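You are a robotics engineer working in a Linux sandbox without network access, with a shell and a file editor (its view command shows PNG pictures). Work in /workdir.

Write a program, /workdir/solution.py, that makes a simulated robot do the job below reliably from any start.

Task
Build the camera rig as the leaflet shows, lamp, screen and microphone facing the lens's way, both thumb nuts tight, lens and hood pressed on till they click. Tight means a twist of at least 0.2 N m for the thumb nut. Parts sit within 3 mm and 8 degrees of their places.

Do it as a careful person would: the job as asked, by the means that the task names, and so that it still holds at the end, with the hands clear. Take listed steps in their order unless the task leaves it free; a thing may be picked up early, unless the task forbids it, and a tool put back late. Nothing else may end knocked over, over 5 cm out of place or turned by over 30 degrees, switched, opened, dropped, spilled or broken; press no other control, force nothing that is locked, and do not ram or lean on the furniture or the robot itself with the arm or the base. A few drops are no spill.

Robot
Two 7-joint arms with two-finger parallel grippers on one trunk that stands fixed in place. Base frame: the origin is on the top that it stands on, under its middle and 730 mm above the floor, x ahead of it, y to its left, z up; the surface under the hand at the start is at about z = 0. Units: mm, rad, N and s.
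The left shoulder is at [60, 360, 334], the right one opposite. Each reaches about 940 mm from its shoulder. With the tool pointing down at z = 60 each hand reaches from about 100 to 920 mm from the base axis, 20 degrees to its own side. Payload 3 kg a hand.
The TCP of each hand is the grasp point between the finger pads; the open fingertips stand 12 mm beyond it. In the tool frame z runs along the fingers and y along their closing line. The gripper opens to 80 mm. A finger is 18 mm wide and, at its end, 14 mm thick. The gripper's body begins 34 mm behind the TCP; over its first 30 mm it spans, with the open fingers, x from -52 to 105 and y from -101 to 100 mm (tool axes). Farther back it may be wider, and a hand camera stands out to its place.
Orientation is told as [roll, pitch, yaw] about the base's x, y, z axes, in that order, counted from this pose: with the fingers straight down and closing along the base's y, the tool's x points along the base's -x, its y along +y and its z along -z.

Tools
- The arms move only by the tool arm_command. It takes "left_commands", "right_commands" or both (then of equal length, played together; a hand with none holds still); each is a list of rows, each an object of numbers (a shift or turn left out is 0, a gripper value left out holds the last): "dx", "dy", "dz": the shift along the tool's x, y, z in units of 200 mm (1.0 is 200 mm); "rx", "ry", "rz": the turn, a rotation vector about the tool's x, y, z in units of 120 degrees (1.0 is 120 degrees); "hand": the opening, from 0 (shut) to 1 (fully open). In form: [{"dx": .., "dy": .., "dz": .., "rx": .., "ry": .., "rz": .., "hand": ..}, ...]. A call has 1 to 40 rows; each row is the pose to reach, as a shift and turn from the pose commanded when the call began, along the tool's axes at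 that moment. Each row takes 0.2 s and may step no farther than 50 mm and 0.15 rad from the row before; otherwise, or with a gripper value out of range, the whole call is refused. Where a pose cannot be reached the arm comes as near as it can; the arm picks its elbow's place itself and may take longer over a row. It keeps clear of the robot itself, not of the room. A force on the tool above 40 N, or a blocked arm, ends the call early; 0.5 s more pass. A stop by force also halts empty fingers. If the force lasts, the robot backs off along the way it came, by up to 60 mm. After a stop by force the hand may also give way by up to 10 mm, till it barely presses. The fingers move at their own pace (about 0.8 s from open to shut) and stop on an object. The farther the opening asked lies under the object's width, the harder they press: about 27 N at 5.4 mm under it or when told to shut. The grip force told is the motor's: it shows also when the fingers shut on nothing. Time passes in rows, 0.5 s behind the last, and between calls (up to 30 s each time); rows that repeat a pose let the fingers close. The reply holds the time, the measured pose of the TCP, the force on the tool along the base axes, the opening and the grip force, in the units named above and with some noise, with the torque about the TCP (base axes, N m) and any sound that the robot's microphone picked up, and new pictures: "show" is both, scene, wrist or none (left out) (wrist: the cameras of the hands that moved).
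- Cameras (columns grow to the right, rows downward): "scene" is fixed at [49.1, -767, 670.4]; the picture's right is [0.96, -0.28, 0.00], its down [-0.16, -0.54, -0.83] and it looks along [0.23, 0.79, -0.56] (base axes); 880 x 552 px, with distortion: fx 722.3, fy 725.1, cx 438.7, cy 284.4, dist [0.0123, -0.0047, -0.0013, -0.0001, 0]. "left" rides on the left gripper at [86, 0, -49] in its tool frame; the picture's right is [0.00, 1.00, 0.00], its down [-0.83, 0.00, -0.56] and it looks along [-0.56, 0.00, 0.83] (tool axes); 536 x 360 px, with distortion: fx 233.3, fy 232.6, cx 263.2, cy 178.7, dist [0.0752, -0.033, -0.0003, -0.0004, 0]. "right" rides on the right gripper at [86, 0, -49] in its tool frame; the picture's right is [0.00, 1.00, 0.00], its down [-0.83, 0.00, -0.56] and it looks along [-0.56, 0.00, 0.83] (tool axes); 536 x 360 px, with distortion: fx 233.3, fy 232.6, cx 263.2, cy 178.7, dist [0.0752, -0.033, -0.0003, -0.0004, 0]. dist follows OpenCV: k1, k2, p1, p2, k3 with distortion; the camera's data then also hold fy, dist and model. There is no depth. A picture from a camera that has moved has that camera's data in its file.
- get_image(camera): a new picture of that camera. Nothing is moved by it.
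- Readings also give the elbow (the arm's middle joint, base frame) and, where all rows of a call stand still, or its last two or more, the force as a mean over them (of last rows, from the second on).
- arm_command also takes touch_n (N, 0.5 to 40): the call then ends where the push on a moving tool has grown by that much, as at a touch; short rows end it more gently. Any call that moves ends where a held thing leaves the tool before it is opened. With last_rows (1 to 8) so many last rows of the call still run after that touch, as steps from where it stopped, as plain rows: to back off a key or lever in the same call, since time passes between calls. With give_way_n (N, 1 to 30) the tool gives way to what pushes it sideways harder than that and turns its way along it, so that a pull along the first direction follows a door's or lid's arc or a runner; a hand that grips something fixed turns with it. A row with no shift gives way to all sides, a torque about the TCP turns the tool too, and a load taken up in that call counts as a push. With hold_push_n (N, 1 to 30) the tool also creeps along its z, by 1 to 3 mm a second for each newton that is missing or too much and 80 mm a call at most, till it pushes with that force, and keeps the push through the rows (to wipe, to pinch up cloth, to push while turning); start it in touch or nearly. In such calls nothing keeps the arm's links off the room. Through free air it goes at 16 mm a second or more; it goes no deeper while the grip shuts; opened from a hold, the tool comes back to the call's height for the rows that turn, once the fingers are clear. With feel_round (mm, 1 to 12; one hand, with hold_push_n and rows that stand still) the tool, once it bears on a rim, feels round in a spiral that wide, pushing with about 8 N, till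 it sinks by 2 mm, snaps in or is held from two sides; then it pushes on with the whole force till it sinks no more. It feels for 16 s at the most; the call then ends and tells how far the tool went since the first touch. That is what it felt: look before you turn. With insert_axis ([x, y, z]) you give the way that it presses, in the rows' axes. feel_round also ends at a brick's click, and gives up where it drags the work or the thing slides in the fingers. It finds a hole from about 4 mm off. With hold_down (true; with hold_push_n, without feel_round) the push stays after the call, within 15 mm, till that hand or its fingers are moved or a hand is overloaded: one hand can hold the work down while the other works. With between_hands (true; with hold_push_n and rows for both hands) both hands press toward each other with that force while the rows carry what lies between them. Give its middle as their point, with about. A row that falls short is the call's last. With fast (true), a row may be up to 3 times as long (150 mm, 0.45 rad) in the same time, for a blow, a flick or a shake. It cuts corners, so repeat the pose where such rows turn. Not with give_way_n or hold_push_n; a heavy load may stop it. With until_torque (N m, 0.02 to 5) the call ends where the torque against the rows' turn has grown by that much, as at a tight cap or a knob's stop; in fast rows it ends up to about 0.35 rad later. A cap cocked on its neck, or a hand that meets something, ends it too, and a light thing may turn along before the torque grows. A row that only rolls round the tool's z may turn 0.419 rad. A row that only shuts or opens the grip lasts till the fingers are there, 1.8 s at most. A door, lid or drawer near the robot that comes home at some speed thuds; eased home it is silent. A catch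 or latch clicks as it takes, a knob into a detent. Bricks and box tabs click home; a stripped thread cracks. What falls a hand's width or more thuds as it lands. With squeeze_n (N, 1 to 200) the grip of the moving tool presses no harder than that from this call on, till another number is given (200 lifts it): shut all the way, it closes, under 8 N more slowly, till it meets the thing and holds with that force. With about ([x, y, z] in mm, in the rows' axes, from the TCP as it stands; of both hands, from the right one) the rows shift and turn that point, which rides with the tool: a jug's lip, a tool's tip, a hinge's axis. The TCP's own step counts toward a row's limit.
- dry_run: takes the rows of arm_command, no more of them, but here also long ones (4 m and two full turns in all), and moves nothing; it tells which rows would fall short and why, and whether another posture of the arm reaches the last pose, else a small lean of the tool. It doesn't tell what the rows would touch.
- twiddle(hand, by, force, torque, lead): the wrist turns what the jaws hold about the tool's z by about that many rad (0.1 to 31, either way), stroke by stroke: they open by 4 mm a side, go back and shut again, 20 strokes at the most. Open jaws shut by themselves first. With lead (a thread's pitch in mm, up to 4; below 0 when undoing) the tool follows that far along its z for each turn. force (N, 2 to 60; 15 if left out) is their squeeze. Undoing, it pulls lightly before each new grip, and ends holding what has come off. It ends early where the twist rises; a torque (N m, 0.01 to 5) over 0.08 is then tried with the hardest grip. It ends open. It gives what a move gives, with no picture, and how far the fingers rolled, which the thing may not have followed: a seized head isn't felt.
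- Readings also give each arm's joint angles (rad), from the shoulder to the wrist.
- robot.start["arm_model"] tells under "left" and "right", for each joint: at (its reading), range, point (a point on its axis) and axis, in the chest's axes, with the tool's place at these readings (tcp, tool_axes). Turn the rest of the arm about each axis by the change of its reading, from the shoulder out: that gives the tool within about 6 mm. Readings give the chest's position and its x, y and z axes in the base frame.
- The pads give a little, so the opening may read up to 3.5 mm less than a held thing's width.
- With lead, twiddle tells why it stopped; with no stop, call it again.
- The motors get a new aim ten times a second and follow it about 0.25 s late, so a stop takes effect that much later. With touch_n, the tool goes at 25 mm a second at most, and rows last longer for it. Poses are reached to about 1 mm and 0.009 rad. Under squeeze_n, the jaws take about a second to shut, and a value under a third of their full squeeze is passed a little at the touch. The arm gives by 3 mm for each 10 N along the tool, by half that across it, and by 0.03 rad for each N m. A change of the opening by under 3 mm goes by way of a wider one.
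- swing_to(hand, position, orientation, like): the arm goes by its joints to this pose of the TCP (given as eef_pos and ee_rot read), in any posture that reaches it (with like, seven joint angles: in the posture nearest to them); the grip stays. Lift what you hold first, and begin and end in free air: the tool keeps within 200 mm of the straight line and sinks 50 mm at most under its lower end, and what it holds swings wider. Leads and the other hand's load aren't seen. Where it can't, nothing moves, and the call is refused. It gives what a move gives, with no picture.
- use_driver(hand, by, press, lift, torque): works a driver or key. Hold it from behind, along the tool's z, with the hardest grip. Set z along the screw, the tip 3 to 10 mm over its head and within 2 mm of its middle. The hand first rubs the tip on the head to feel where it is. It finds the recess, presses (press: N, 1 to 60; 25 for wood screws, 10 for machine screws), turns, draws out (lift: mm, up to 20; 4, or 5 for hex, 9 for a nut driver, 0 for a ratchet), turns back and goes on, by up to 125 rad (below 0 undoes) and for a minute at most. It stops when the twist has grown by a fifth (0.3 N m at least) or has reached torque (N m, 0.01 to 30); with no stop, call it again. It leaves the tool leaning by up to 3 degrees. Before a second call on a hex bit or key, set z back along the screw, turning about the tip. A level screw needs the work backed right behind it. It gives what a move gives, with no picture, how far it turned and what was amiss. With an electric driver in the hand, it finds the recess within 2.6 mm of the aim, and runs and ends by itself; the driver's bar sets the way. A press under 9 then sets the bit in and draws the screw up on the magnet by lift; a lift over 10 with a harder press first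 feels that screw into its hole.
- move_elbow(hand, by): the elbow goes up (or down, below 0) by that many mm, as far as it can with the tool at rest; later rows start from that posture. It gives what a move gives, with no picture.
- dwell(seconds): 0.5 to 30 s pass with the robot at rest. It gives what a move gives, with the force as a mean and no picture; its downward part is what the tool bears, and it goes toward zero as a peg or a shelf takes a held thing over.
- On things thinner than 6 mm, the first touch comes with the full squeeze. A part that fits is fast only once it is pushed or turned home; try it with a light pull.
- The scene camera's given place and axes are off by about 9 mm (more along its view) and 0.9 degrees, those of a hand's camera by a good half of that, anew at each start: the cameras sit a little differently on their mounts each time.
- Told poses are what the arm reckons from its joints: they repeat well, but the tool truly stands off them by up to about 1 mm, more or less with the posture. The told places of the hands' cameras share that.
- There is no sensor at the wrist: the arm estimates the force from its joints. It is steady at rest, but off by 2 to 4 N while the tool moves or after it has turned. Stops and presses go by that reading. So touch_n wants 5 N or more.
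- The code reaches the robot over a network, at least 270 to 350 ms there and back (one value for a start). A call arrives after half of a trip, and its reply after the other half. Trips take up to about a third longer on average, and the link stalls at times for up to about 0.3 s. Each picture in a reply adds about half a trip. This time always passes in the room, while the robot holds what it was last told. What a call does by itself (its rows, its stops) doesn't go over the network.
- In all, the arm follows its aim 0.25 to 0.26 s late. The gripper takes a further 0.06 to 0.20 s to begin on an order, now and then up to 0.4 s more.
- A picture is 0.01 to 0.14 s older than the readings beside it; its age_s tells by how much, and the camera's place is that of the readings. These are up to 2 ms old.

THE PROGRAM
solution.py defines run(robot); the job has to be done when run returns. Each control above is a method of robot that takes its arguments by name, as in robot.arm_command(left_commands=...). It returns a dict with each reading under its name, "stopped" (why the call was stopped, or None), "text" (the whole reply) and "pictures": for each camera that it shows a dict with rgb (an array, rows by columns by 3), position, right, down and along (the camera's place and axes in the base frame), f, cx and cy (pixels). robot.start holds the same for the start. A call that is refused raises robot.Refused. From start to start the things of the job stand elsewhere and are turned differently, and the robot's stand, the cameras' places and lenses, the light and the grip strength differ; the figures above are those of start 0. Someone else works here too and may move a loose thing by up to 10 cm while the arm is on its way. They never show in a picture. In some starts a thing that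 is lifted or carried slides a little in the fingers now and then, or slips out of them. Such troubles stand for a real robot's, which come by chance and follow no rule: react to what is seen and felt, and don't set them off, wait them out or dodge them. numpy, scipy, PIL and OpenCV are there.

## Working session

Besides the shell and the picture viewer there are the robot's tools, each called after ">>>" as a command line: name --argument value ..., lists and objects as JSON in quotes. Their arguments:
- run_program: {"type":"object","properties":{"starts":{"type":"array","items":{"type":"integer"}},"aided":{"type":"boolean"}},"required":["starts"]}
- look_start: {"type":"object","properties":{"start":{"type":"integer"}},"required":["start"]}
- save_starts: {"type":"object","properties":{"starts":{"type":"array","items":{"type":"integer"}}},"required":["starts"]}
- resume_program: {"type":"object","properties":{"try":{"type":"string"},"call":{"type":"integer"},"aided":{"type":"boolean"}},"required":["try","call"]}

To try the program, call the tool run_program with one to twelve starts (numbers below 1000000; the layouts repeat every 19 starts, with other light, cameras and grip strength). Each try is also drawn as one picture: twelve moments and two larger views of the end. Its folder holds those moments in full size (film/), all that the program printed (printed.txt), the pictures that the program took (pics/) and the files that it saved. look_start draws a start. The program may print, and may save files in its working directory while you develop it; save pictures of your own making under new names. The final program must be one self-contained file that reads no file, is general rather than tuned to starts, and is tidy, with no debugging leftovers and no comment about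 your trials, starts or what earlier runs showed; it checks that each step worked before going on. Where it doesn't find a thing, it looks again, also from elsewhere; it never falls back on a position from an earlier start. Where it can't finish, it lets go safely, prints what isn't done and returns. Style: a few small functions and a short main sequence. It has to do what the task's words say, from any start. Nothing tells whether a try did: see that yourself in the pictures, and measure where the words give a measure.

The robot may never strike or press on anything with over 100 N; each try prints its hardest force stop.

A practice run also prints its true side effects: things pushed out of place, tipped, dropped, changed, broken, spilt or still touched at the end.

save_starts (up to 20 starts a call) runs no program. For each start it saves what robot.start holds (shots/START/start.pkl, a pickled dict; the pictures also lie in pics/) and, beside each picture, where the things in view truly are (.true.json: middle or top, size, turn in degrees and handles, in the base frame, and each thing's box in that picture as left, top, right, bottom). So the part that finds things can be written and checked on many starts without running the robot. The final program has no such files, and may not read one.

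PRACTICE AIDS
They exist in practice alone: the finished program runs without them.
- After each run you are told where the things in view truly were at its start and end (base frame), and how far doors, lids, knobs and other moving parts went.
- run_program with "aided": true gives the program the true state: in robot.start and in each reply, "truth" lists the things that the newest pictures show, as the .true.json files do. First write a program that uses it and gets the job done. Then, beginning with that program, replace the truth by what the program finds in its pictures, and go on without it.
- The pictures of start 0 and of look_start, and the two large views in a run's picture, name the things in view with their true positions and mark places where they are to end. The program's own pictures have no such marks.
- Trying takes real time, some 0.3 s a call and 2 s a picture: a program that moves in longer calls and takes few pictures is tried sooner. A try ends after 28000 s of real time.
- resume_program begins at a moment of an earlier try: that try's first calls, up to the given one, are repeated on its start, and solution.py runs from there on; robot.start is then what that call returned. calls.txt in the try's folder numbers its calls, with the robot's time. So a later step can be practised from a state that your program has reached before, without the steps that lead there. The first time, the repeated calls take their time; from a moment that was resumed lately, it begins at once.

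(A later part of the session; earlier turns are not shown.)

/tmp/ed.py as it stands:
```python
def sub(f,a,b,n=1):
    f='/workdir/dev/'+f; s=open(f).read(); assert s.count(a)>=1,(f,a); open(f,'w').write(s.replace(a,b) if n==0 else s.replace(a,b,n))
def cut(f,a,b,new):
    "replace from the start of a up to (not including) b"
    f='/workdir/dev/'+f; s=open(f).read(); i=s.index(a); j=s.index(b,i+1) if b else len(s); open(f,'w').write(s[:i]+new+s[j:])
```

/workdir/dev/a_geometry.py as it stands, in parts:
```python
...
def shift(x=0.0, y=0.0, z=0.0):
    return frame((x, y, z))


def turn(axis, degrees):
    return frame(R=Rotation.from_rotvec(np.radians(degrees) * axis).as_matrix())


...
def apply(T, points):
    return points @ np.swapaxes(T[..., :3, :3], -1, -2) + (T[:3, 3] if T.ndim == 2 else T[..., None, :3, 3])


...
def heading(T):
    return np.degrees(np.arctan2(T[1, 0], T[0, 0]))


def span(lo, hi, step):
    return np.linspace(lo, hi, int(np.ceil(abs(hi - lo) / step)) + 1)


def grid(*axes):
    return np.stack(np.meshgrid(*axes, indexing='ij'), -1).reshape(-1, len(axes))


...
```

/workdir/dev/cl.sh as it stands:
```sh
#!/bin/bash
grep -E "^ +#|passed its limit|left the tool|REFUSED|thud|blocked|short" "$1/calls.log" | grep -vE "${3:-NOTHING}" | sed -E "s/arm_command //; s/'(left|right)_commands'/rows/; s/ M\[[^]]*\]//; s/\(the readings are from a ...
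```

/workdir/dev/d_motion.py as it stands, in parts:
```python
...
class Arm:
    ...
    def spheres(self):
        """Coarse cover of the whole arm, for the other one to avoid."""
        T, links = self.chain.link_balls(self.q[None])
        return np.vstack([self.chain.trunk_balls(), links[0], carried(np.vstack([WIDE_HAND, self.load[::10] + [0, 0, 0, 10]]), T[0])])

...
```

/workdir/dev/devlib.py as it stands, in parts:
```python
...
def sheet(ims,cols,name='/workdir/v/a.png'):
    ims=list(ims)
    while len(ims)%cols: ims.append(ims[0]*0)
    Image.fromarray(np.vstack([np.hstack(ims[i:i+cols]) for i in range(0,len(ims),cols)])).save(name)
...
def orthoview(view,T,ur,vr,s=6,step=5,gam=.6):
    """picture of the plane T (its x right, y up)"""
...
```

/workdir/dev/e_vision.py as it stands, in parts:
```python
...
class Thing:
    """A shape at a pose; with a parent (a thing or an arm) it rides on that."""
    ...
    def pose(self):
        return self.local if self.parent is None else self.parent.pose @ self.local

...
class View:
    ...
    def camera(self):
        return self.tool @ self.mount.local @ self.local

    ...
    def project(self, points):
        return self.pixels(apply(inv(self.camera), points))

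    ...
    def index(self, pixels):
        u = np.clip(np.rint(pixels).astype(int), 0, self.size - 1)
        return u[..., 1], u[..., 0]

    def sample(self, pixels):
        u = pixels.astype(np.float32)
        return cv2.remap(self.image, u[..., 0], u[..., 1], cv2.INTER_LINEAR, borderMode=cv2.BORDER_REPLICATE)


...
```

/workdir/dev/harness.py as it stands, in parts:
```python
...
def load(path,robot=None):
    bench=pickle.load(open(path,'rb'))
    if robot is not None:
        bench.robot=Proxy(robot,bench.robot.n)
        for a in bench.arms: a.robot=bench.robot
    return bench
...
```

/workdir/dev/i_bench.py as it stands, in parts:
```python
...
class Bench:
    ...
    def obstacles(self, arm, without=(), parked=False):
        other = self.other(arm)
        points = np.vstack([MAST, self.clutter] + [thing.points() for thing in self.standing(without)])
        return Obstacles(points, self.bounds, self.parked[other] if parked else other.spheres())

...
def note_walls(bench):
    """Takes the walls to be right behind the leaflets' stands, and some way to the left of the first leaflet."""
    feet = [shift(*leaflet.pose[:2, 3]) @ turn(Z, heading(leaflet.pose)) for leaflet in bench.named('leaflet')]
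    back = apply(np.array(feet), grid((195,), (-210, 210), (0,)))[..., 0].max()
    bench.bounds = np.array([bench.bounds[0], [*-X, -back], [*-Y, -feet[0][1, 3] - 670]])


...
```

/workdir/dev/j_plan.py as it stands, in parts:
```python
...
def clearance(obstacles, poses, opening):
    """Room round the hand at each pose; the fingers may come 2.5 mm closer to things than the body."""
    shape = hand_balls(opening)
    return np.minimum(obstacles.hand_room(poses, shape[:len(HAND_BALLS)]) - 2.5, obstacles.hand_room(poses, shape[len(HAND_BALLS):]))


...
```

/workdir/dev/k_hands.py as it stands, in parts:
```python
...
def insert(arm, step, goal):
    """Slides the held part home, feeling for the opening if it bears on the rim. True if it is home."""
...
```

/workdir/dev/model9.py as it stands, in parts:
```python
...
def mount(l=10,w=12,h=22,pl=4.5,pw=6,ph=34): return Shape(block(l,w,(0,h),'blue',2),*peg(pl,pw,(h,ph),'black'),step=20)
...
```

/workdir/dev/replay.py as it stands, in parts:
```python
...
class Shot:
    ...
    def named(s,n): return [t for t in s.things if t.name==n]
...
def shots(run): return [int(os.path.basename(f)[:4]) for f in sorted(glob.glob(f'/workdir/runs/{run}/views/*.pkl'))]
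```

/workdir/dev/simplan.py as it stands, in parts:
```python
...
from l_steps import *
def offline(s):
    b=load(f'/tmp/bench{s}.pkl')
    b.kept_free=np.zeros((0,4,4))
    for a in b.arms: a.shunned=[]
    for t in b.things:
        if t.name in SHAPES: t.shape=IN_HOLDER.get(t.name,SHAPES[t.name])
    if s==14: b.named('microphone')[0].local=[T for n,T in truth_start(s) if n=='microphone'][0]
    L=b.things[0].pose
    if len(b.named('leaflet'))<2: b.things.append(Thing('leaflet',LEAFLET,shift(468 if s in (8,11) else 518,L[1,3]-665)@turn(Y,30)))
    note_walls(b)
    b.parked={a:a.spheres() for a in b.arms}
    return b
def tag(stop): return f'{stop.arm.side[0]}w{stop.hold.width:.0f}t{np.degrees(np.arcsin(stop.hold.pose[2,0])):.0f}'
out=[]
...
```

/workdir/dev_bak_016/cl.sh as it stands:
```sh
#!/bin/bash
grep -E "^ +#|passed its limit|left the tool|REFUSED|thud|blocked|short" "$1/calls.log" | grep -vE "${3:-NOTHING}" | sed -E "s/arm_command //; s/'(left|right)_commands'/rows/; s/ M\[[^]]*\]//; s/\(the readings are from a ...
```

View /workdir/v/a.png

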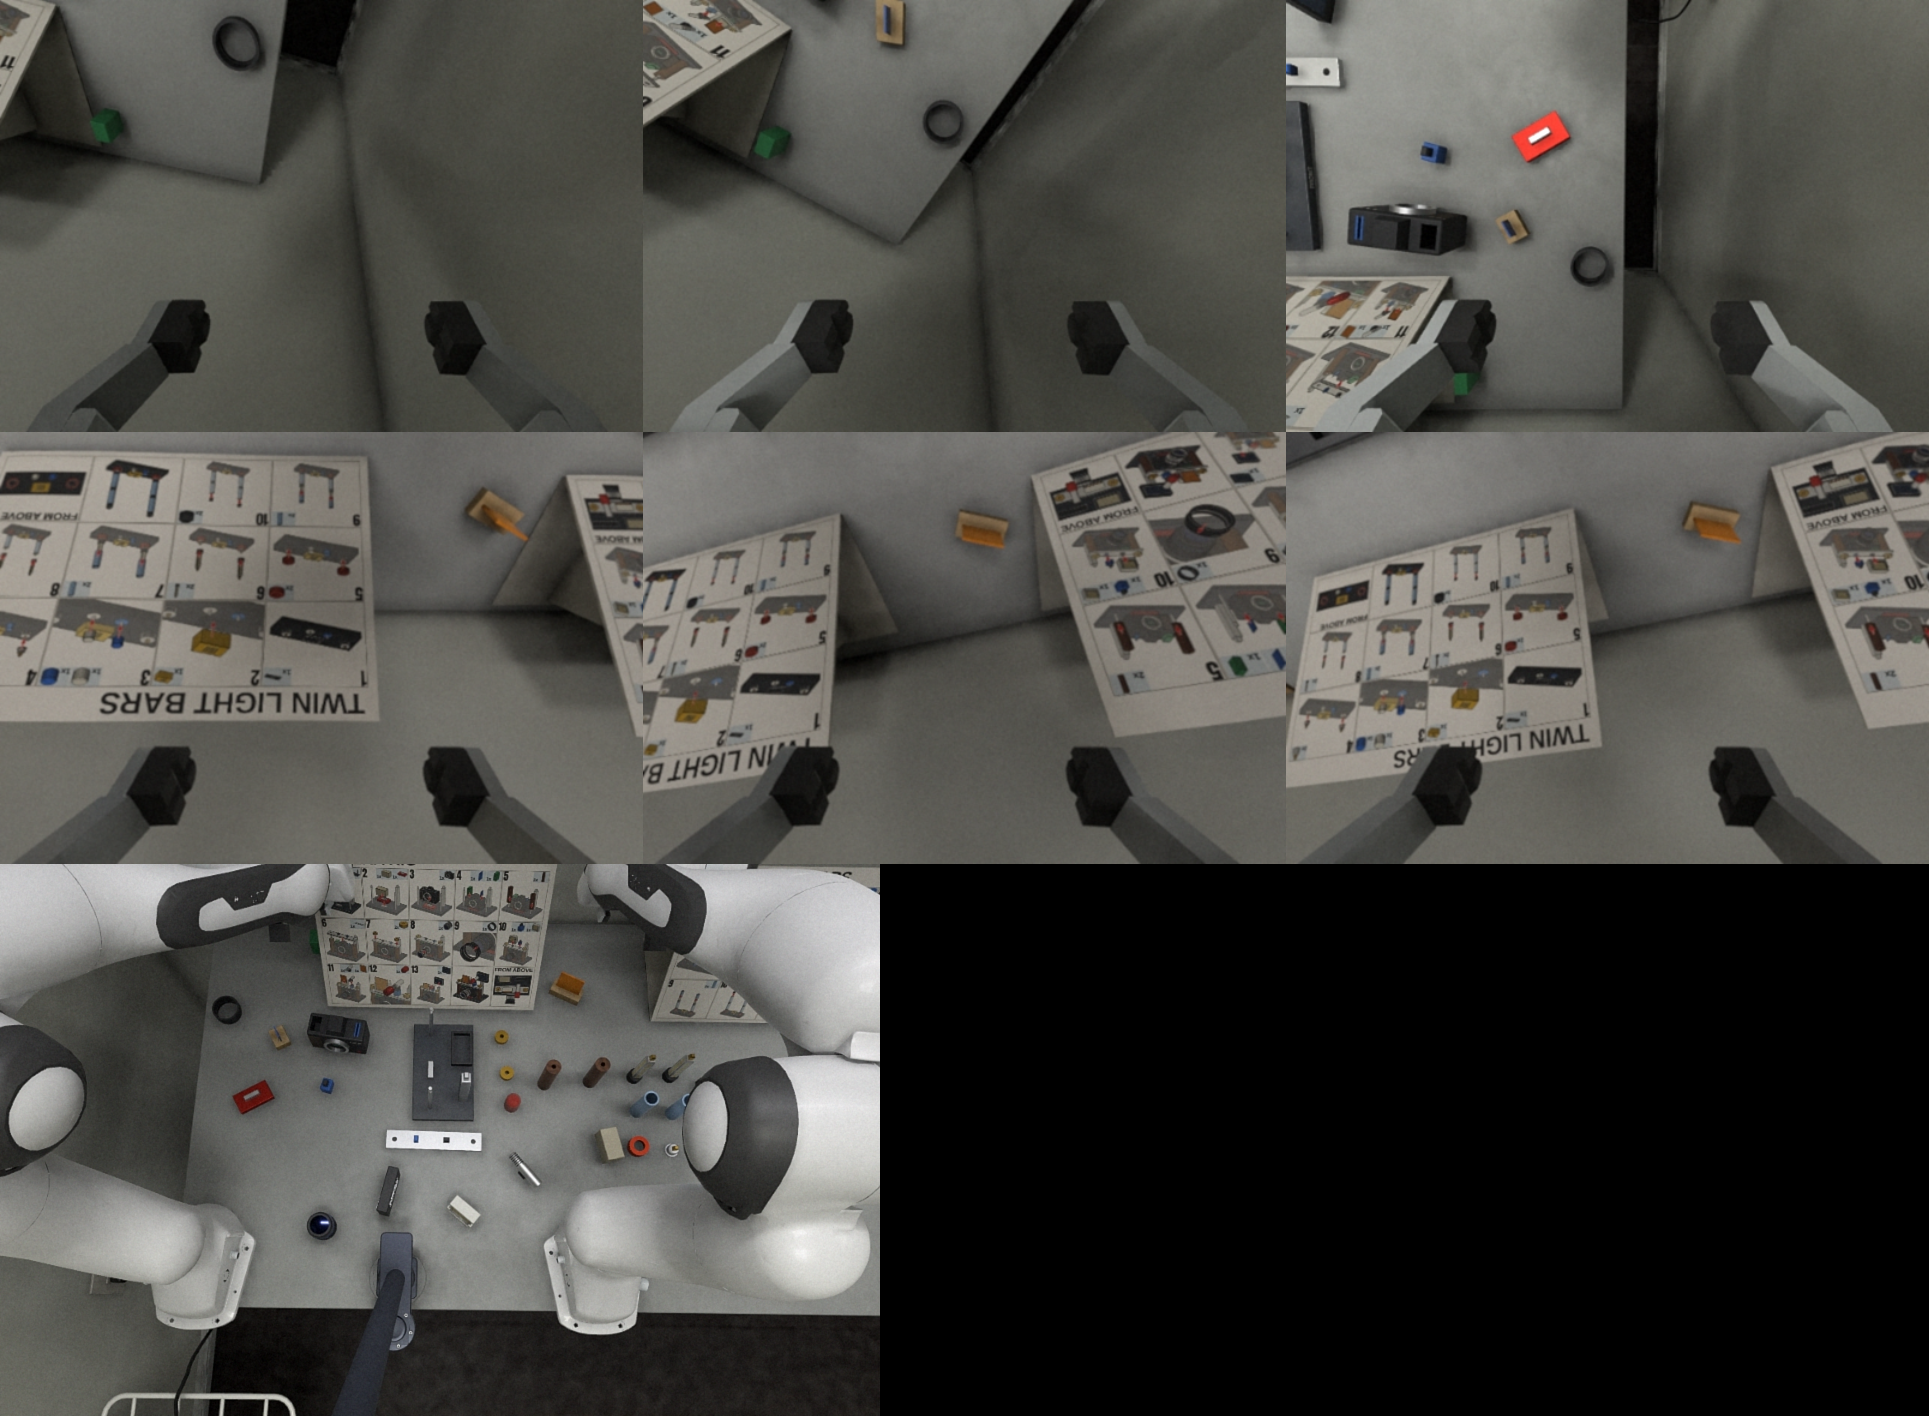

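```bash
cd /workdir; cat dev/h_find.py; cat dev/replay.py; cat dev/devlib.py | head -60
```

```text
from f_parts import *
# ---------------------------------------------------------------- finding the parts

CELL = 4.0


def some(rows, count):
    return rows[RNG.permutation(len(rows))[:count]]


def upper_skin(shape, pose):
    return shape.skin[(shape.skin[:, 6] != UNSURE[1]) & (shape.skin[:, 3:6] @ pose[2, :3] > -0.3)]


def unexplained(view, things):
    """Which pixels of a view show none of the things."""
    mask = view.mask.astype(np.uint8)
    for thing in things:
        for solid in thing.shape.solids:
            c = apply(inv(view.camera) @ thing.pose, solid.hull)
            if c[:, 2].min() > 5:
                cv2.fillConvexPoly(mask, cv2.convexHull(np.rint(view.pixels(c)).astype(np.int32)), 0)
    return mask > 0


class Cells:
    """The space over a stretch of the table, as columns of small cubes."""

    def __init__(self, low, high):
        self.ground = grid(*[np.arange(a, b, CELL) for a, b in zip(low[:2], high)], (0,))
        self.heights = np.arange(low[2], high[2], CELL)
        self.size = np.array([len(np.arange(a, b, CELL)) for a, b in zip(low, high)])

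    def seen_in(self, view):
        """Batches of the columns that a view shows, with the pixels of their cubes."""
        near = np.flatnonzero(view.mask[view.index(view.project(self.ground[:, None] + np.outer(self.heights[::8], Z)))].any(1))
        for columns in np.array_split(near, 1 + len(near) // 1500):
            yield columns, view.index(view.project(self.ground[columns, None] + np.outer(self.heights, Z)))


class Votes(Cells):
    """For each cube the share (0 to 255) of the views that show each colour there."""

    def __init__(self, views, known, low, high):
        super().__init__((*low, 0), (*high, 95))
        self.count = np.zeros((len(self.ground), len(self.heights)), np.uint8)
        total = np.zeros((*self.count.shape, len(COLOURS)), np.uint16)
        for view in views:
            mask, tone = unexplained(view, known), view.tones.astype(np.float32)
            looks = np.stack([((likeness(tone, tones(0.85 * colour)) if k else view.bare) * mask * 255).astype(np.uint8) for k, colour in enumerate(COLOURS)], -1)
            for columns, at in self.seen_in(view):
                total[columns] += looks[at]
                self.count[columns] += mask[at]
        self.planes = np.empty(total.shape[::-1], np.uint8)
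        for k, plane in enumerate(self.planes):
            plane[:] = (total[..., k] / (self.count + np.float32(0.5))).T

    def poses(self, shape, rest, yaws, others, most=900):
        """The poses that the votes favour: the shape's colours within it, the bare table round it."""
        low = lambda rows: rows[rows[:, 2] < self.heights[-1]]
        skin = upper_skin(shape, rest)
        skin = some(low(np.c_[apply(rest, skin[:, :3] - 1.5 * skin[:, 3:6]), skin[:, 6]]), 50)
        edges = apply(rest, shape.main_edges[shape.main_edges[:, 13] == 0, :3])
        edges = some(low(edges[edges[:, 2] > 3]), 40)
        ways, outline = shape.solids[0].ring(16, 6), apply(rest, shape.points)
        rim = outline[(outline @ ways.T).argmax(0)] + 9 * ways
        rim[:, 2] = outline[:, 2].mean()
        samples = np.vstack([skin, np.c_[np.vstack([edges, rim]), np.zeros(len(edges) + len(rim))]])
        weights = np.concatenate([np.full(len(rows), weight / len(rows), np.float32) for rows, weight in ((skin, 1), (edges, -1), (rim, 0.5))])
        middle = int(np.clip(apply(rest, shape.centre)[2] / CELL, 1, 4))
        busy = ((self.planes[0, middle] < 150) & (self.count[:, middle] > 0)).reshape(self.size[:2])
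        columns = np.flatnonzero(ndimage.binary_dilation(busy, iterations=3) | ~busy.any())
        for other in others:
            columns = columns[other.shape.depth(apply(inv(other.pose), self.ground[columns] + 8 * Z)) > 5]
        strides = np.array([self.size[1], 1, self.size[0] * self.size[1]])
        turns = np.array([turn(Z, yaw) for yaw in yaws])
        offsets = np.rint(apply(turns, samples[:, :3]) / CELL).astype(int) @ strides + samples[:, 3].astype(int) * self.size.prod()
        score = lambda rows: np.array([weights @ self.planes.take(row[:, None] + columns, mode='clip') for row in rows])
        columns = np.sort(columns[np.argsort(-score(offsets[::4]).max(0))[:1500]])
        scores = score(offsets)
        k, column = np.unravel_index(np.argsort(-np.ravel(scores))[:most], (len(yaws), len(columns)))
        return moved(np.array([turn(Z, yaw) @ rest for yaw in yaws])[k], self.ground[columns[column]])


def pose_scores(shape, poses, views, masks):
    """How well edges and colours bear out the shape at each pose."""
    edges, skin = some(shape.main_edges, 70), some(upper_skin(shape, poses[0]), 50)
    expected = tones(shaded(skin[:, 6].astype(int), skin[:, 3:6] @ poses[0, :3, :3].T))
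    sums = np.zeros((4, len(poses)))
    for view, mask in zip(views, masks):
        near = np.flatnonzero(view.mask[view.index(view.project(apply(poses, shape.centre[None])[:, 0]))])
        T, seen = inv(view.camera) @ poses[near], np.where(mask, 1, 0.25) * view.mask
        eye = inv(T)[:, None, :3, 3]
        points, tangent, shown, _ = facing_edges(edges, eye)
        pixels = view.pixels(apply(T, points))
        way, at = unit(view.pixels(apply(T, points + tangent)) - pixels), view.index(pixels)
        slant = view.slant[at]
        agree = slant[..., 0] * (way[..., 0] ** 2 - way[..., 1] ** 2) + 2 * slant[..., 1] * way[..., 0] * way[..., 1]
        sums[:2, near] += [(agree * shown * mask[at]).sum(1), (shown * seen[at]).sum(1)]
        at, shown = view.index(view.pixels(apply(T, skin[:, :3]))), (unit(eye - skin[:, :3]) * skin[:, 3:6]).sum(-1) > 0.15
        like = likeness(view.tones[at], expected) - 0.5 * view.bare[at] * (skin[:, 6] != UNSURE[0])
        sums[2:, near] += [(like * shown * mask[at]).sum(1), (shown * seen[at]).sum(1)]
    return sums[0] / (sums[1] + 10) + 0.6 * sums[2] / (sums[3] + 8)


def colour_match(thing, views, others):
    """How well each colour of a thing is borne out where the views should show it."""
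    skin = thing.shape.skin[thing.shape.skin[:, 6] != UNSURE[1]]
    skin = np.vstack([skin[skin[:, 6] == c][::1 + (skin[:, 6] == c).sum() // 120] for c in np.unique(skin[:, 6])])
    world, normals, colours = apply(thing.pose, skin[:, :3]), skin[:, 3:6] @ thing.pose[:3, :3].T, skin[:, 6].astype(int)
    total, count = np.zeros((2, len(COLOURS)))
    for view in views:
        eye, at = view.camera[:3, 3], view.index(view.project(world))
        t, first, _ = trace([thing, *others], eye, world - eye)
        shown = view.mask[at] & (t > 0.995) & (first == colours) & ((unit(eye - world) * normals).sum(1) > 0.2)
        total += np.bincount(colours, shown * likeness(view.tones[at], tones(shaded(colours, normals))), len(total))
        count += np.bincount(colours, shown, len(total))
    weight = np.minimum(count, 60) ** 0.5
    return (weight * total / (count + 1e-6)).sum() / (weight.sum() + 1e-6)


def showing(views, thing, most=7):
    """The nearest views that have the thing in them."""
    return sorted((v for v in views if v.mask[v.index(v.project(thing.centre))]), key=lambda v: np.linalg.norm(v.camera[:3, 3] - thing.centre))[:most]


def settle(thing, views, others, reaches=(5, 3, 2), most=120, yaws=None):
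    """Fits a roughly placed thing, also turned in ways that look alike, and returns how well it is then borne out."""
    views, others, tried = showing(views, thing), [other for other in others if other is not thing], []
    for thing.local in [thing.pose @ turn(Z, yaw) for yaw in yaws or LOOKALIKES.get(thing.name, (0,))]:
        support = fit([on_table(thing)], views, others, reaches, most)[0]
        tried.append((support + 0.6 * colour_match(thing, views, others), thing.local))
    belief, thing.local = max(tried, key=lambda t: t[0])
    return belief


def find(name, shape, rest, votes, views, others):
    """The likeliest place of a shape that lies as rest puts it: how well it is borne out, and the thing."""
    yaws = [0] if abs(rest[2, 2]) > 0.99 and name in ROUND else span(0, 360, np.clip(250 / shape.radius, 3, 12))[1:]
    poses = votes.poses(shape, rest, yaws, others)
    scores = pose_scores(shape, poses, views, [unexplained(view, others) for view in views])
    best, top = (0.0, None), scores.max()
    for _ in range(7):
        k = scores.argmax()
        if scores[k] < 0.7 * top or best[0] > 1:
            break
        thing = Thing(name, shape, poses[k])
        best = max(best, (settle(thing, views, others), thing), key=lambda b: b[0])
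        scores[np.linalg.norm(poses[:, :3, 3] - poses[k, :3, 3], axis=1) < 6] = -1
    return best


def find_clutter(views, known, low, high):
    """Points of whatever else stands on the table: cells that hardly any view shows as plain ground."""
    cells = Cells((*low, 6), (*high, 130))
    busy, plain = np.zeros((2, len(cells.ground), len(cells.heights)), np.uint8)
    for view in views:
        mask = unexplained(view, known)
        signs = ndimage.binary_erosion(mask, iterations=4) & ~view.plain, mask & view.plain
        for columns, at in cells.seen_in(view):
            busy[columns] += signs[0][at]
            plain[columns] += signs[1][at]
    solid = (busy >= 3 + 4 * plain).reshape(cells.size)
    labels, _ = ndimage.label(solid, np.ones((3, 3, 3)))
    solid &= np.isin(np.arange(labels.max() + 1), labels[..., :4])[labels] & (np.bincount(labels.ravel()) > 40)[labels]
    columns, levels = np.nonzero((solid & ~ndimage.binary_erosion(solid)).reshape(busy.shape))
    return cells.ground[columns] + np.outer(cells.heights[levels], Z)
from harness import *
from devlib import *
from m_main import *
class Shot:
    def __init__(s,run,n):
        d=pickle.load(open(f'/workdir/runs/{run}/views/{n:04d}.pkl','rb')); s.d=d; s.n=n
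        s.arms={k:FakeArm(k,d['mount']) for k in d['poses']}
        for k,a in s.arms.items(): a.pose=d['poses'][k]
        s.arm=s.arms[d['side']]; pic=dict(d['pic'],rgb=cv2.imdecode(d['png'],1))
        s.view=mkview(s.arm,pic,d['pose'],d['opening'],d['hidden']); s.things=[]
        for name,ns,local,parent in d['things']:
            shape=LEAFLET if name=='leaflet' else Shape(HOLDERS['filter']) if name=='holder' else IN_HOLDER[name] if name in IN_HOLDER and ns==2 else SHAPES[name]
            s.things.append(Thing(name,shape,local))
        for t,(_,_,_,p) in zip(s.things,d['things']): t.parent=None if p is None else s.arms[p] if isinstance(p,str) else s.things[p]
        s.held=next((t for t in s.things if t.parent is s.arm),None)
        s.rig=[t for t in s.things if t.lineage()[-1].name=='baseplate']; s.base=s.rig[0] if s.rig else None
    def named(s,n): return [t for t in s.things if t.name==n]
    def nominal(s):
        for t in s.rig[1:]:
            t.local=min((seat for n,seat in [(x.name,x.seat) for x in STEPS] if n==t.name),key=lambda T:np.linalg.norm(T[:3,3]-t.local[:3,3]))
    def draw(s,things=None,z=1.6,crop=(70,30,466,330)):
        v=s.view; im=(255*np.clip(v.image*.5,0,1)**.6).astype(np.uint8); x0,y0,x1,y1=crop
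        M=np.array([[-z,0,z*x1],[0,-z,z*y1]],float); im=cv2.warpAffine(im,M,(int(z*(x1-x0)),int(z*(y1-y0))),flags=cv2.INTER_CUBIC)
        for t in (s.rig+[s.held]*(s.held is not None) if things is None else things):
            m=Match(v,t,s.things,2,1500)
            for p,o,w in zip(m.pixels,m.offsets,m.weights/np.maximum(m.expected,1e-6)):
                q=M@np.r_[p,1]; cv2.circle(im,(int(q[0]*8),int(q[1]*8)),5,(0,255,0) if w>.3 and abs(o)<.6 else (255,255,0) if w>.3 else (255,0,255),-1,8,3)
        cv2.putText(im,str(s.n),(3,14),0,.5,(255,0,0),1); return im
def shots(run): return [int(os.path.basename(f)[:4]) for f in sorted(glob.glob(f'/workdir/runs/{run}/views/*.pkl'))]
import sys; sys.path.insert(0,'/workdir/dev')
from e_vision import *
import b_shapes, pickle, time, glob, json
from PIL import Image
class FakeArm:
    def __init__(s,side,mount=CAMERA_MOUNT): s.side=side; s.mount=Mount(); s.mount.local=mount; s.opening=80
def mkview(arm,pic,pose,opening=80,hidden=np.zeros((0,4))):
    arm.pose=pose if isinstance(pose,np.ndarray) else frame(*pose); arm.opening=opening
    v=View(pic,arm,hidden); v.rgb=pic['rgb']; return v
def overlay(view,things,others=(),target=None,half=None,n=300,reach=2,gam=.6):
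    c=view.project(things[0].centre if target is None else np.array(target,float))
    if half is None: half=things[0].shape.radius*1.05
    d=np.linalg.norm(view.camera[:3,3]-(things[0].centre if target is None else target)); h=half/d*233*1.1; s=n/2/h
    M=np.array([[-s,0,n/2+s*c[0]],[0,-s,n/2+s*c[1]]])
    im=cv2.warpAffine(np.clip(view.image*.45,0,1),M,(n,n),flags=cv2.INTER_CUBIC); im=(255*np.clip(im,0,1)**gam).astype(np.uint8)
    for t in things:
        m=Match(view,t,list({*others,*things}),reach,2000)
        for p,o,w in zip(m.pixels,m.offsets,m.weights/np.maximum(m.expected,1e-6)):
            q=M@np.r_[p,1]
            cv2.circle(im,(int(q[0]*8),int(q[1]*8)),6,(0,255,0) if w>.3 and abs(o)<.6 else (255,255,0) if w>.3 else (255,0,255),-1,8,3)
    return im
def sheet(ims,cols,name='/workdir/v/a.png'):
    ims=list(ims)
    while len(ims)%cols: ims.append(ims[0]*0)
    Image.fromarray(np.vstack([np.hstack(ims[i:i+cols]) for i in range(0,len(ims),cols)])).save(name)
def paramfit(build,P,thing,views,others,reaches=(4,3,2,2,1.5),spread=LYING_FREE,prior=3.):
    """fit dict of numbers P of build(**P) and the pose"""
    keys=list(P); P0=dict(P)
    for reach in reaches:
        thing.shape=build(**P); ms=[m for m in (Match(v,thing,list({*others,thing}),reach,3000) for v in views) if len(m.index)]
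        alt=[]
        for k in keys:
            for e in(1e-3,-1e-3):
                s=build(**{**P,k:P[k]+e})
                if len(s.edges)==len(thing.shape.edges): alt.append((s,e)); break
            else: alt.append((thing.shape,1))
        J=[];r=[];w=[]; piv=frame(thing.centre)
        for m in ms:
            world,miss,g=m.linear(); eye=apply(inv(thing.pose),m.view.camera[:3,3])
            cols=[(((facing_edges(s.edges,eye)[0][m.index]-m.points)/e).clip(-3,3)@thing.pose[:3,:3].T*g).sum(1) for s,e in alt]
            J.append(np.c_[twist_rows(world,g,piv),np.array(cols).T.reshape(len(g),-1)]); r.append(miss); w.append(m.weights)
        J,r,w=np.vstack(J),np.concatenate(r),np.concatenate(w); sp=np.r_[spread+1e-6,np.full(len(keys),prior)]
        x=np.zeros(len(sp)); off=np.r_[np.zeros(6),[P[k]-P0[k] for k in keys]]
        for it in range(6):
            ww=w/(1+((r-J@x)/(.45*reach))**2)**2/.36
            C=np.linalg.inv(J.T@(J*ww[:,None])+np.diag(sp**-2.)); x=C@(J.T@(r*ww)-off/sp**2)
        thing.local=thing.local@inv(thing.pose)@piv@nudge(x[:6])@inv(piv)@thing.pose
        for k,d in zip(keys,x[6:]): P[k]=float(P[k]+d)
    thing.shape=build(**P); sd=np.sqrt(np.diag(C))[6:]
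    return ' '.join(f'{k}={P[k]:.2f}'+(f'(±{s:.1f})' if s>.15 else '') for k,s in zip(keys,sd))
def orthoview(view,T,ur,vr,s=6,step=5,gam=.6):
    """picture of the plane T (its x right, y up)"""
    U,W=np.meshgrid(np.arange(ur[0],ur[1],1/s),np.arange(vr[1],vr[0],-1/s))
    uv=view.project(apply(T,np.stack([U,W,0*U],-1))).astype(np.float32)
    im=(255*np.clip(cv2.remap(view.image*.45,uv[...,0],uv[...,1],cv2.INTER_CUBIC),0,1)**gam).astype(np.uint8)
    ov=im.copy()
    for a in range(-400,800,step):
        x=int((a-ur[0])*s); y=int((vr[1]-a)*s)
        cv2.line(ov,(x,0),(x,9999),(0,255,255),1); cv2.line(ov,(0,y),(9999,y),(0,255,255),1)
    im=cv2.addWeighted(im,.85,ov,.15,0)
```

```bash
cd /workdir/dev; cat > /tmp/wall.py <<'E'
import sys,json; sys.path.insert(0,'/workdir/dev')
from replay import *
run='020_start28'; b=load(f'/workdir/runs/{run}/ck_0049_explored.pkl'); ns=shots(run)[:3]; print(ns)
ims=[]
for n in ns:
    s=Shot(run,n); v=s.view; v.mount.local=b.arms[0].mount.local
    im=(255*np.clip(v.image*.7,0,1)**.7).astype(np.uint8); im=cv2.resize(im,None,fx=1.2,fy=1.2,interpolation=cv2.INTER_CUBIC)
    def dots(P,c):
        for p in v.project(np.array(P,float)): cv2.circle(im,(int((p[0]+.5)*1.2*8),int((p[1]+.5)*1.2*8)),8,c,-1,8,3)
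    for x,c in ((745,(255,0,0)),(785,(0,255,0)),(825,(0,0,255))): dots([(x,630,z) for z in range(-730,300,30)],c)
    dots([(745,y,0) for y in range(0,400,15)],(255,255,0))
    L=b.things[0].pose; F=shift(*L[:2,3])@turn(Z,heading(L))
    dots(apply(F,np.array([(x,210,0) for x in range(0,196,10)]+[(195-47*t,210,257*t) for t in np.linspace(0,1,15)])),(255,0,255))
    ims.append(im)
sheet(ims,3)
E
python /tmp/wall.py
```

```text
[5, 7, 9]
```

View /workdir/v/a.png

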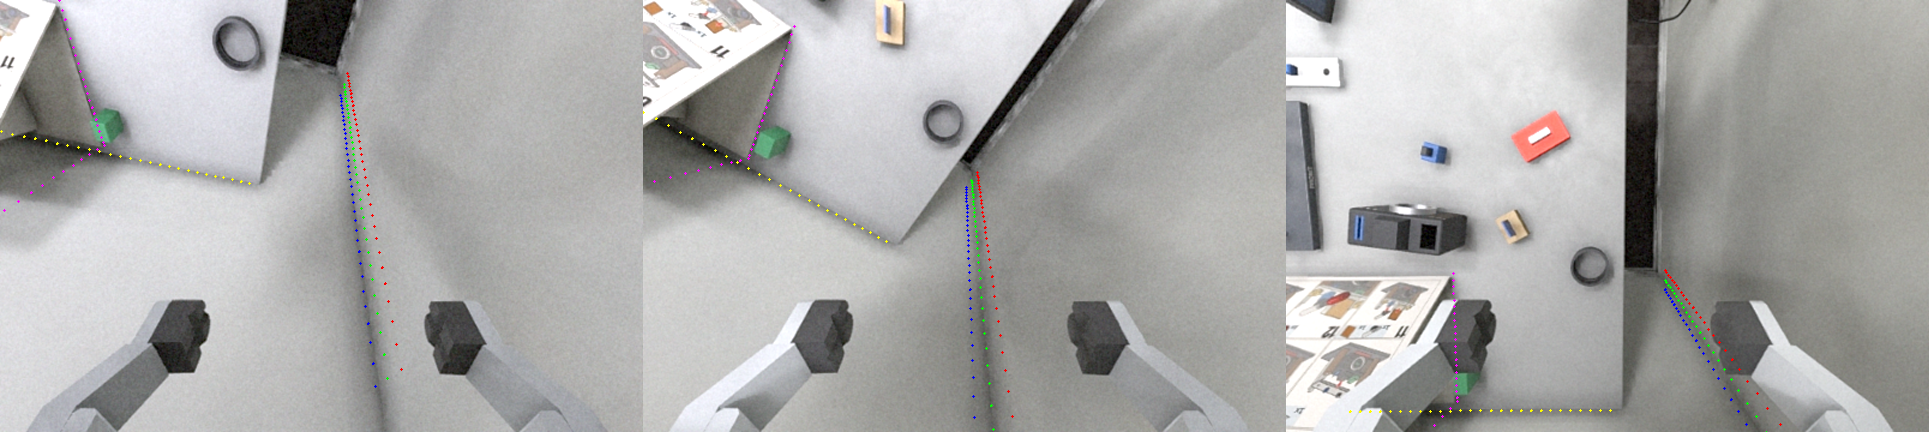

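```bash
cd /workdir/dev; cat > /tmp/wall2.py <<'E'
import sys,json; sys.path.insert(0,'/workdir/dev')
from replay import *
run='020_start28'; b=load(f'/workdir/runs/{run}/ck_0049_explored.pkl'); ims=[]
for n in (5,9):
    s=Shot(run,n); v=s.view; v.mount.local=b.arms[0].mount.local; v.image=v.image*1.5
    ims.append(orthoview(v,shift(0,0,-730),(600,900),(450,750),2,50))
sheet(ims,2)
rows=[];rhs=[]
for n in (5,7,9):
    s=Shot(run,n); v=s.view; v.mount.local=b.arms[0].mount.local; c=v.camera[:3,3]
    bs=np.radians(np.arange(15,60,.1)); g=v.image.mean(2); sc=[]
    for a in bs:
        P=c+np.c_[np.full(60,420*np.cos(a)),np.full(60,420*np.sin(a)),np.linspace(-700,-150,60)]; px=v.project(P); m=v.mask[v.index(px)]
        sc.append(v.sample(px[None])[0].mean(1)[m].mean() if m.sum()>10 else np.nan)
    sc=np.array(sc); sc=sc-ndimage.gaussian_filter1d(np.nan_to_num(sc,nan=np.nanmean(sc)),20); a=bs[np.nanargmin(sc[30:-30])+30]; print(n,c,np.degrees(a))
    rows.append([-np.sin(a),np.cos(a)]); rhs.append(np.dot(rows[-1],c[:2]))
print(np.linalg.lstsq(np.array(rows),np.array(rhs),rcond=None)[:2])
E
python /tmp/wall2.py; grep -n "passed its limit" ../runs/016_start9/calls.log | cut -c1-200
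```

```text
5 [397.   430.59 404.29] 25.29999999999996
7 [448.07 339.92 405.23] 40.79999999999991
9 [411.04 381.31 405.2 ] 32.59999999999994
(array([742.12, 593.5 ]), array([0.23]))
52:50 t104 swing_to {'hand': 'left', 'position': [675.15, 373.89, 337.21]} -> [648.1 385.7 364. ] F[-8.4 -5.  -1.8] M[ 0.31 -0.45  0.17] o80.0 g0.0 stopped (left hand): the force on the tool passed it
```

View /workdir/v/a.png

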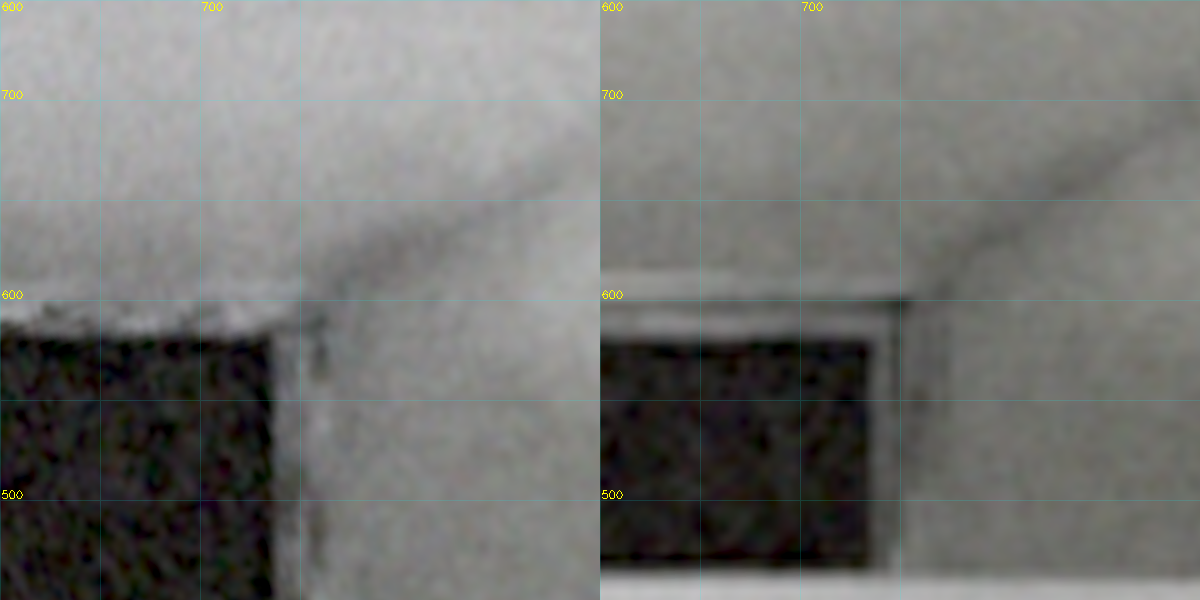

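```bash
cd /workdir/dev; cat > /tmp/wall3.py <<'E'
import sys,json; sys.path.insert(0,'/workdir/dev')
from replay import *
ims=[]
for st in (19,20,22,24,30,33):
    run=f'020_start{st}'; b=load(glob.glob(f'/workdir/runs/{run}/ck_*explored.pkl')[0]); n=shots(run)[2]
    s=Shot(run,n); v=s.view; v.mount.local=b.arms[0].mount.local; v.image=v.image*1.5; L=b.things[0].pose[:2,3]; print(st,L)
    ims.append(orthoview(v,shift(0,L[1],-730),(600,900),(500,800),1.5,50))
sheet(ims,3)
E
python /tmp/wall3.py
cat > /tmp/e2.py <<'E'
import sys; sys.path.insert(0,'/tmp')
from ed import *
cut('simplan.py','def offline(s):','def tag(','''def offline(s):
    real=[f for f in sorted(glob.glob('/workdir/runs/0[2-9]*_start*/ck_*explored.pkl')) if int(f.split('start')[1].split('/')[0])%19==s]
    b=load(real[-1] if real else f'/tmp/bench{s}.pkl')
    b.kept_free=np.zeros((0,4,4))
    for a in b.arms: a.shunned=[]
    for t in b.things:
        if t.name in SHAPES: t.shape=IN_HOLDER.get(t.name,SHAPES[t.name])
    L=b.things[0].pose
    if len(b.named('leaflet'))<2: b.things.append(Thing('leaflet',LEAFLET,shift(468 if s in (8,11) else 518,L[1,3]-665)@turn(Y,30)))
    note_walls(b); b.clutter=b.clutter[b.clutter[:,0]<(-b.bounds[1,3]-130 if real else 440)]
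    b.parked={a:a.spheres() for a in b.arms}
    return b
''')
E
python /tmp/e2.py
cat > /tmp/c9.py <<'E'
import sys; sys.path.insert(0,'/workdir/dev')
from simplan import *
b=offline(9); b.bounds[1,3]=-742; part=b.named('battery')[0]
L=b.things[0].pose; F=shift(*L[:2,3])@turn(Z,heading(L)); g=grid(span(0,195,6),(-210,210),span(0,257,6)); g=g[(g[:,0]>g[:,2]*.577)&(g[:,0]<195-g[:,2]*47/257)]
b.clutter=np.vstack([b.clutter,apply(F,g)]); ob=b.obstacles(b.arms[0],[part]); res=[]
for yaw,tilt,roll,h in itertools.product(range(0,360,10),range(-84,85,12),(-30,-20,-10,0,10,20,30),(38,)):
    T=part.pose@shift(z=h)@turn(Z,yaw)@turn(X,roll)@turn(Y,tilt)@TOOL_DOWN@shift(z=-3)
    op=abs(np.cos(np.radians(yaw)))*30+abs(np.sin(np.radians(yaw)))*18+10
    res.append((clearance(ob,T[None],op)[0],yaw,tilt,roll))
res=np.array(res)
for r in (0,10,20,30):
    k=res[np.abs(res[:,3])==r]; print(r,k[np.argsort(-k[:,0])[:8]].round().tolist())
E
python /tmp/c9.py
```

```text
19 [533.53  50.38]
20 [535.67 -49.74]
22 [529.93  60.44]
24 [534.14   0.03]
30 [469.56 -57.14]
33 [533.37 -50.27]
0 [[-1.0, 210.0, 72.0, 0.0], [-4.0, 210.0, 60.0, 0.0], [-8.0, 220.0, 72.0, 0.0], [-8.0, 210.0, 48.0, 0.0], [-10.0, 220.0, 60.0, 0.0], [-11.0, 30.0, -48.0, 0.0], [-12.0, 30.0, -36.0, 0.0], [-13.0, 210.0, 84.0, 0.0]]
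10 [[-1.0, 210.0, 72.0, -10.0], [-3.0, 210.0, 60.0, -10.0], [-3.0, 210.0, 72.0, 10.0], [-8.0, 210.0, 60.0, 10.0], [-8.0, 220.0, 60.0, 10.0], [-9.0, 220.0, 72.0, -10.0], [-10.0, 220.0, 72.0, 10.0], [-10.0, 220.0, 48.0, 10.0]]
20 [[-1.0, 210.0, 72.0, -20.0], [-3.0, 210.0, 72.0, 20.0], [-4.0, 200.0, 60.0, -20.0], [-4.0, 20.0, -36.0, 20.0], [-5.0, 220.0, 72.0, 20.0], [-5.0, 210.0, 60.0, -20.0], [-6.0, 200.0, 72.0, -20.0], [-7.0, 220.0, 60.0, 20.0]]
30 [[0.0, 10.0, -36.0, 30.0], [-2.0, 20.0, -36.0, 30.0], [-4.0, 0.0, -24.0, 30.0], [-5.0, 330.0, -12.0, 30.0], [-5.0, 130.0, 24.0, -30.0], [-6.0, 340.0, -12.0, 30.0], [-6.0, 190.0, 12.0, -30.0], [-6.0, 320.0, -12.0, 30.0]]
```

View /workdir/v/a.png

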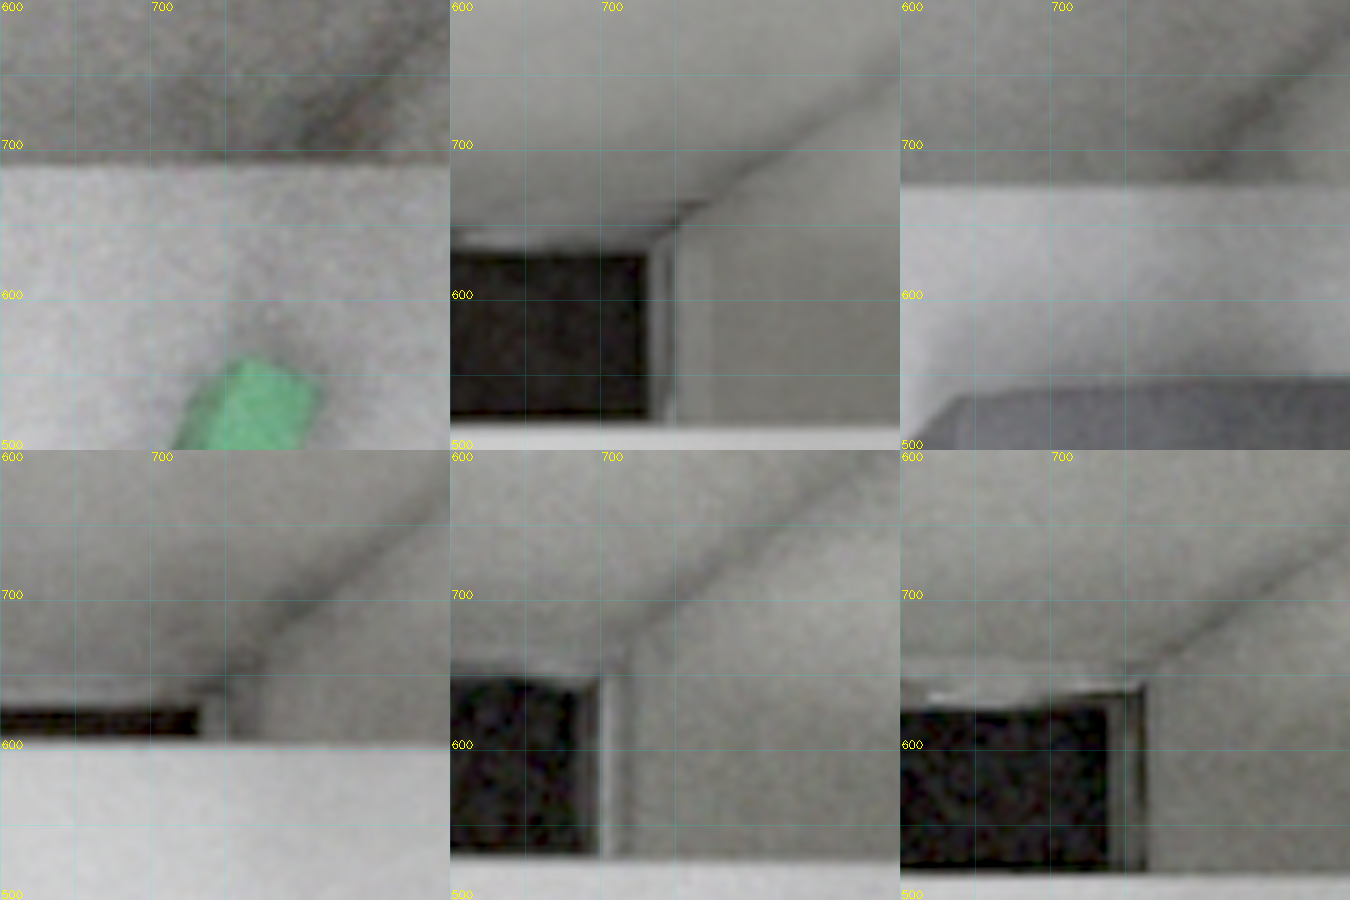

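```bash
cd /workdir; dev/cl.sh runs/020_start28 150 "^ +# (rig|off|push|found|seated)" | head -40; echo; dev/cl.sh runs/020_start22 150 "^ +# (rig|off|push|found|seated|close-up|opening|grip|twiddled|on rod)" | tail -42
```

```text
##### shut in []
===== pick release plate right w32 tilt 36 cost 0.9
close-up release plate [0.8] [0.86 -1.56 -0.49]
opening 31.20 32
grip [0.97, 0.93] [0.19 1.01 -1.63]
##### set aside side grip 0
===== pick side grip right w27.8 tilt 36 cost 0.6
close-up side grip [1.0] [0.87 0.74 0 ]
opening 26.50 27.80
grip [0.88, 0.82] [0.6 -0.51 0.08]
put down [0 0 0.2 -0.1 0 -0.2]
close-up side grip [0.63, 0.53, 0.53] [-0.28 -0.19 0 ]
##### set aside power bank 15
===== pick power bank right w60 tilt 12 cost 1.6
close-up power bank [1.0] [0.44 -0.11 0.02]
opening 59.70 60
grip [0.42, 0.37, 0.2, 0.14] [0.74 -0.26 -0.21]
put down [0.2 -0.2 -0.2 -0.1 0 0.2]
close-up power bank [0.52, 0.42, 0.41] [-0.28 -5.46 0.04]
!!!!! the power bank is not where it was
look again power bank 1.28 [239.7 240.18 0 ]
===== pick power bank right w32 tilt 12 cost 0.5
close-up power bank [1.08] [-0.49 -0.24 0.08]
opening 32.00 32
grip [0.71, 0.63, 0.52, 0.52] [-0.62 -0.73 -1.19]
===== pick camera right w53 tilt 12 cost 0.7
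close-up camera [0.85] [0.54 0.11 -0.02]
opening 53.00 53
grip [0.7, 0.65, 0.56, 0.56] [-0.15 -0.5 -0.08]
===== pick memory card right w2.2 tilt 12 cost 0.4
close-up memory card [0.76] [-0.16 0.01 -0.39]
opening 1.20 2.20
grip [0.54, 0.57, 0.42, 0.01] [1.39 0.21 1.56]
felt [-0.7 -3.3 0.9 -0.4 0.9 0.2] row 2 : it sank and bears again, or is held from two sides

##### shut in []
##### set aside release plate 20
===== pick release plate right w32 tilt -12 cost 0.8
put down [0.6 -0.9 0.4 -0.2 0.1 0 ]
===== pick release plate left w32 tilt 48 cost 1.2
===== pick power bank left w32 tilt -0 cost 0.5
felt [-0.9 -1.6 0.2 0.4 -0.1 -0.1] None 
===== pick camera left w53 tilt -24 cost 0.8
===== pick memory card right w2.2 tilt -0 cost 0.5
felt [-0.2 -4.4 1.1 -0.6 -0.2 1 ] row 2 : it sank and bears again, or is held from two sides
===== pick battery right w30 tilt 12 cost 0.3
===== pick side grip right w27.8 tilt 24 cost 0.3
===== pick side grip left w27.8 tilt -0 cost 0.4
===== pick bridge bar right w36 tilt -0 cost 1.2
===== pick thumb nut left w27 tilt -0 cost 0.6
===== pick thumb nut left w27 tilt -0 cost 0.5
===== pick lens left w48 tilt -24 cost 0.6
===== pick hood right w53.6 tilt -24 cost 1.0
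##### set aside shock mount 46
===== pick shock mount right w24 tilt 48 cost 1.5
!!!!! the right arm finds no clear way
##### set aside shock mount 46
===== pick shock mount right w24 tilt 48 cost 3.5
!!!!! the right arm finds no clear way
```

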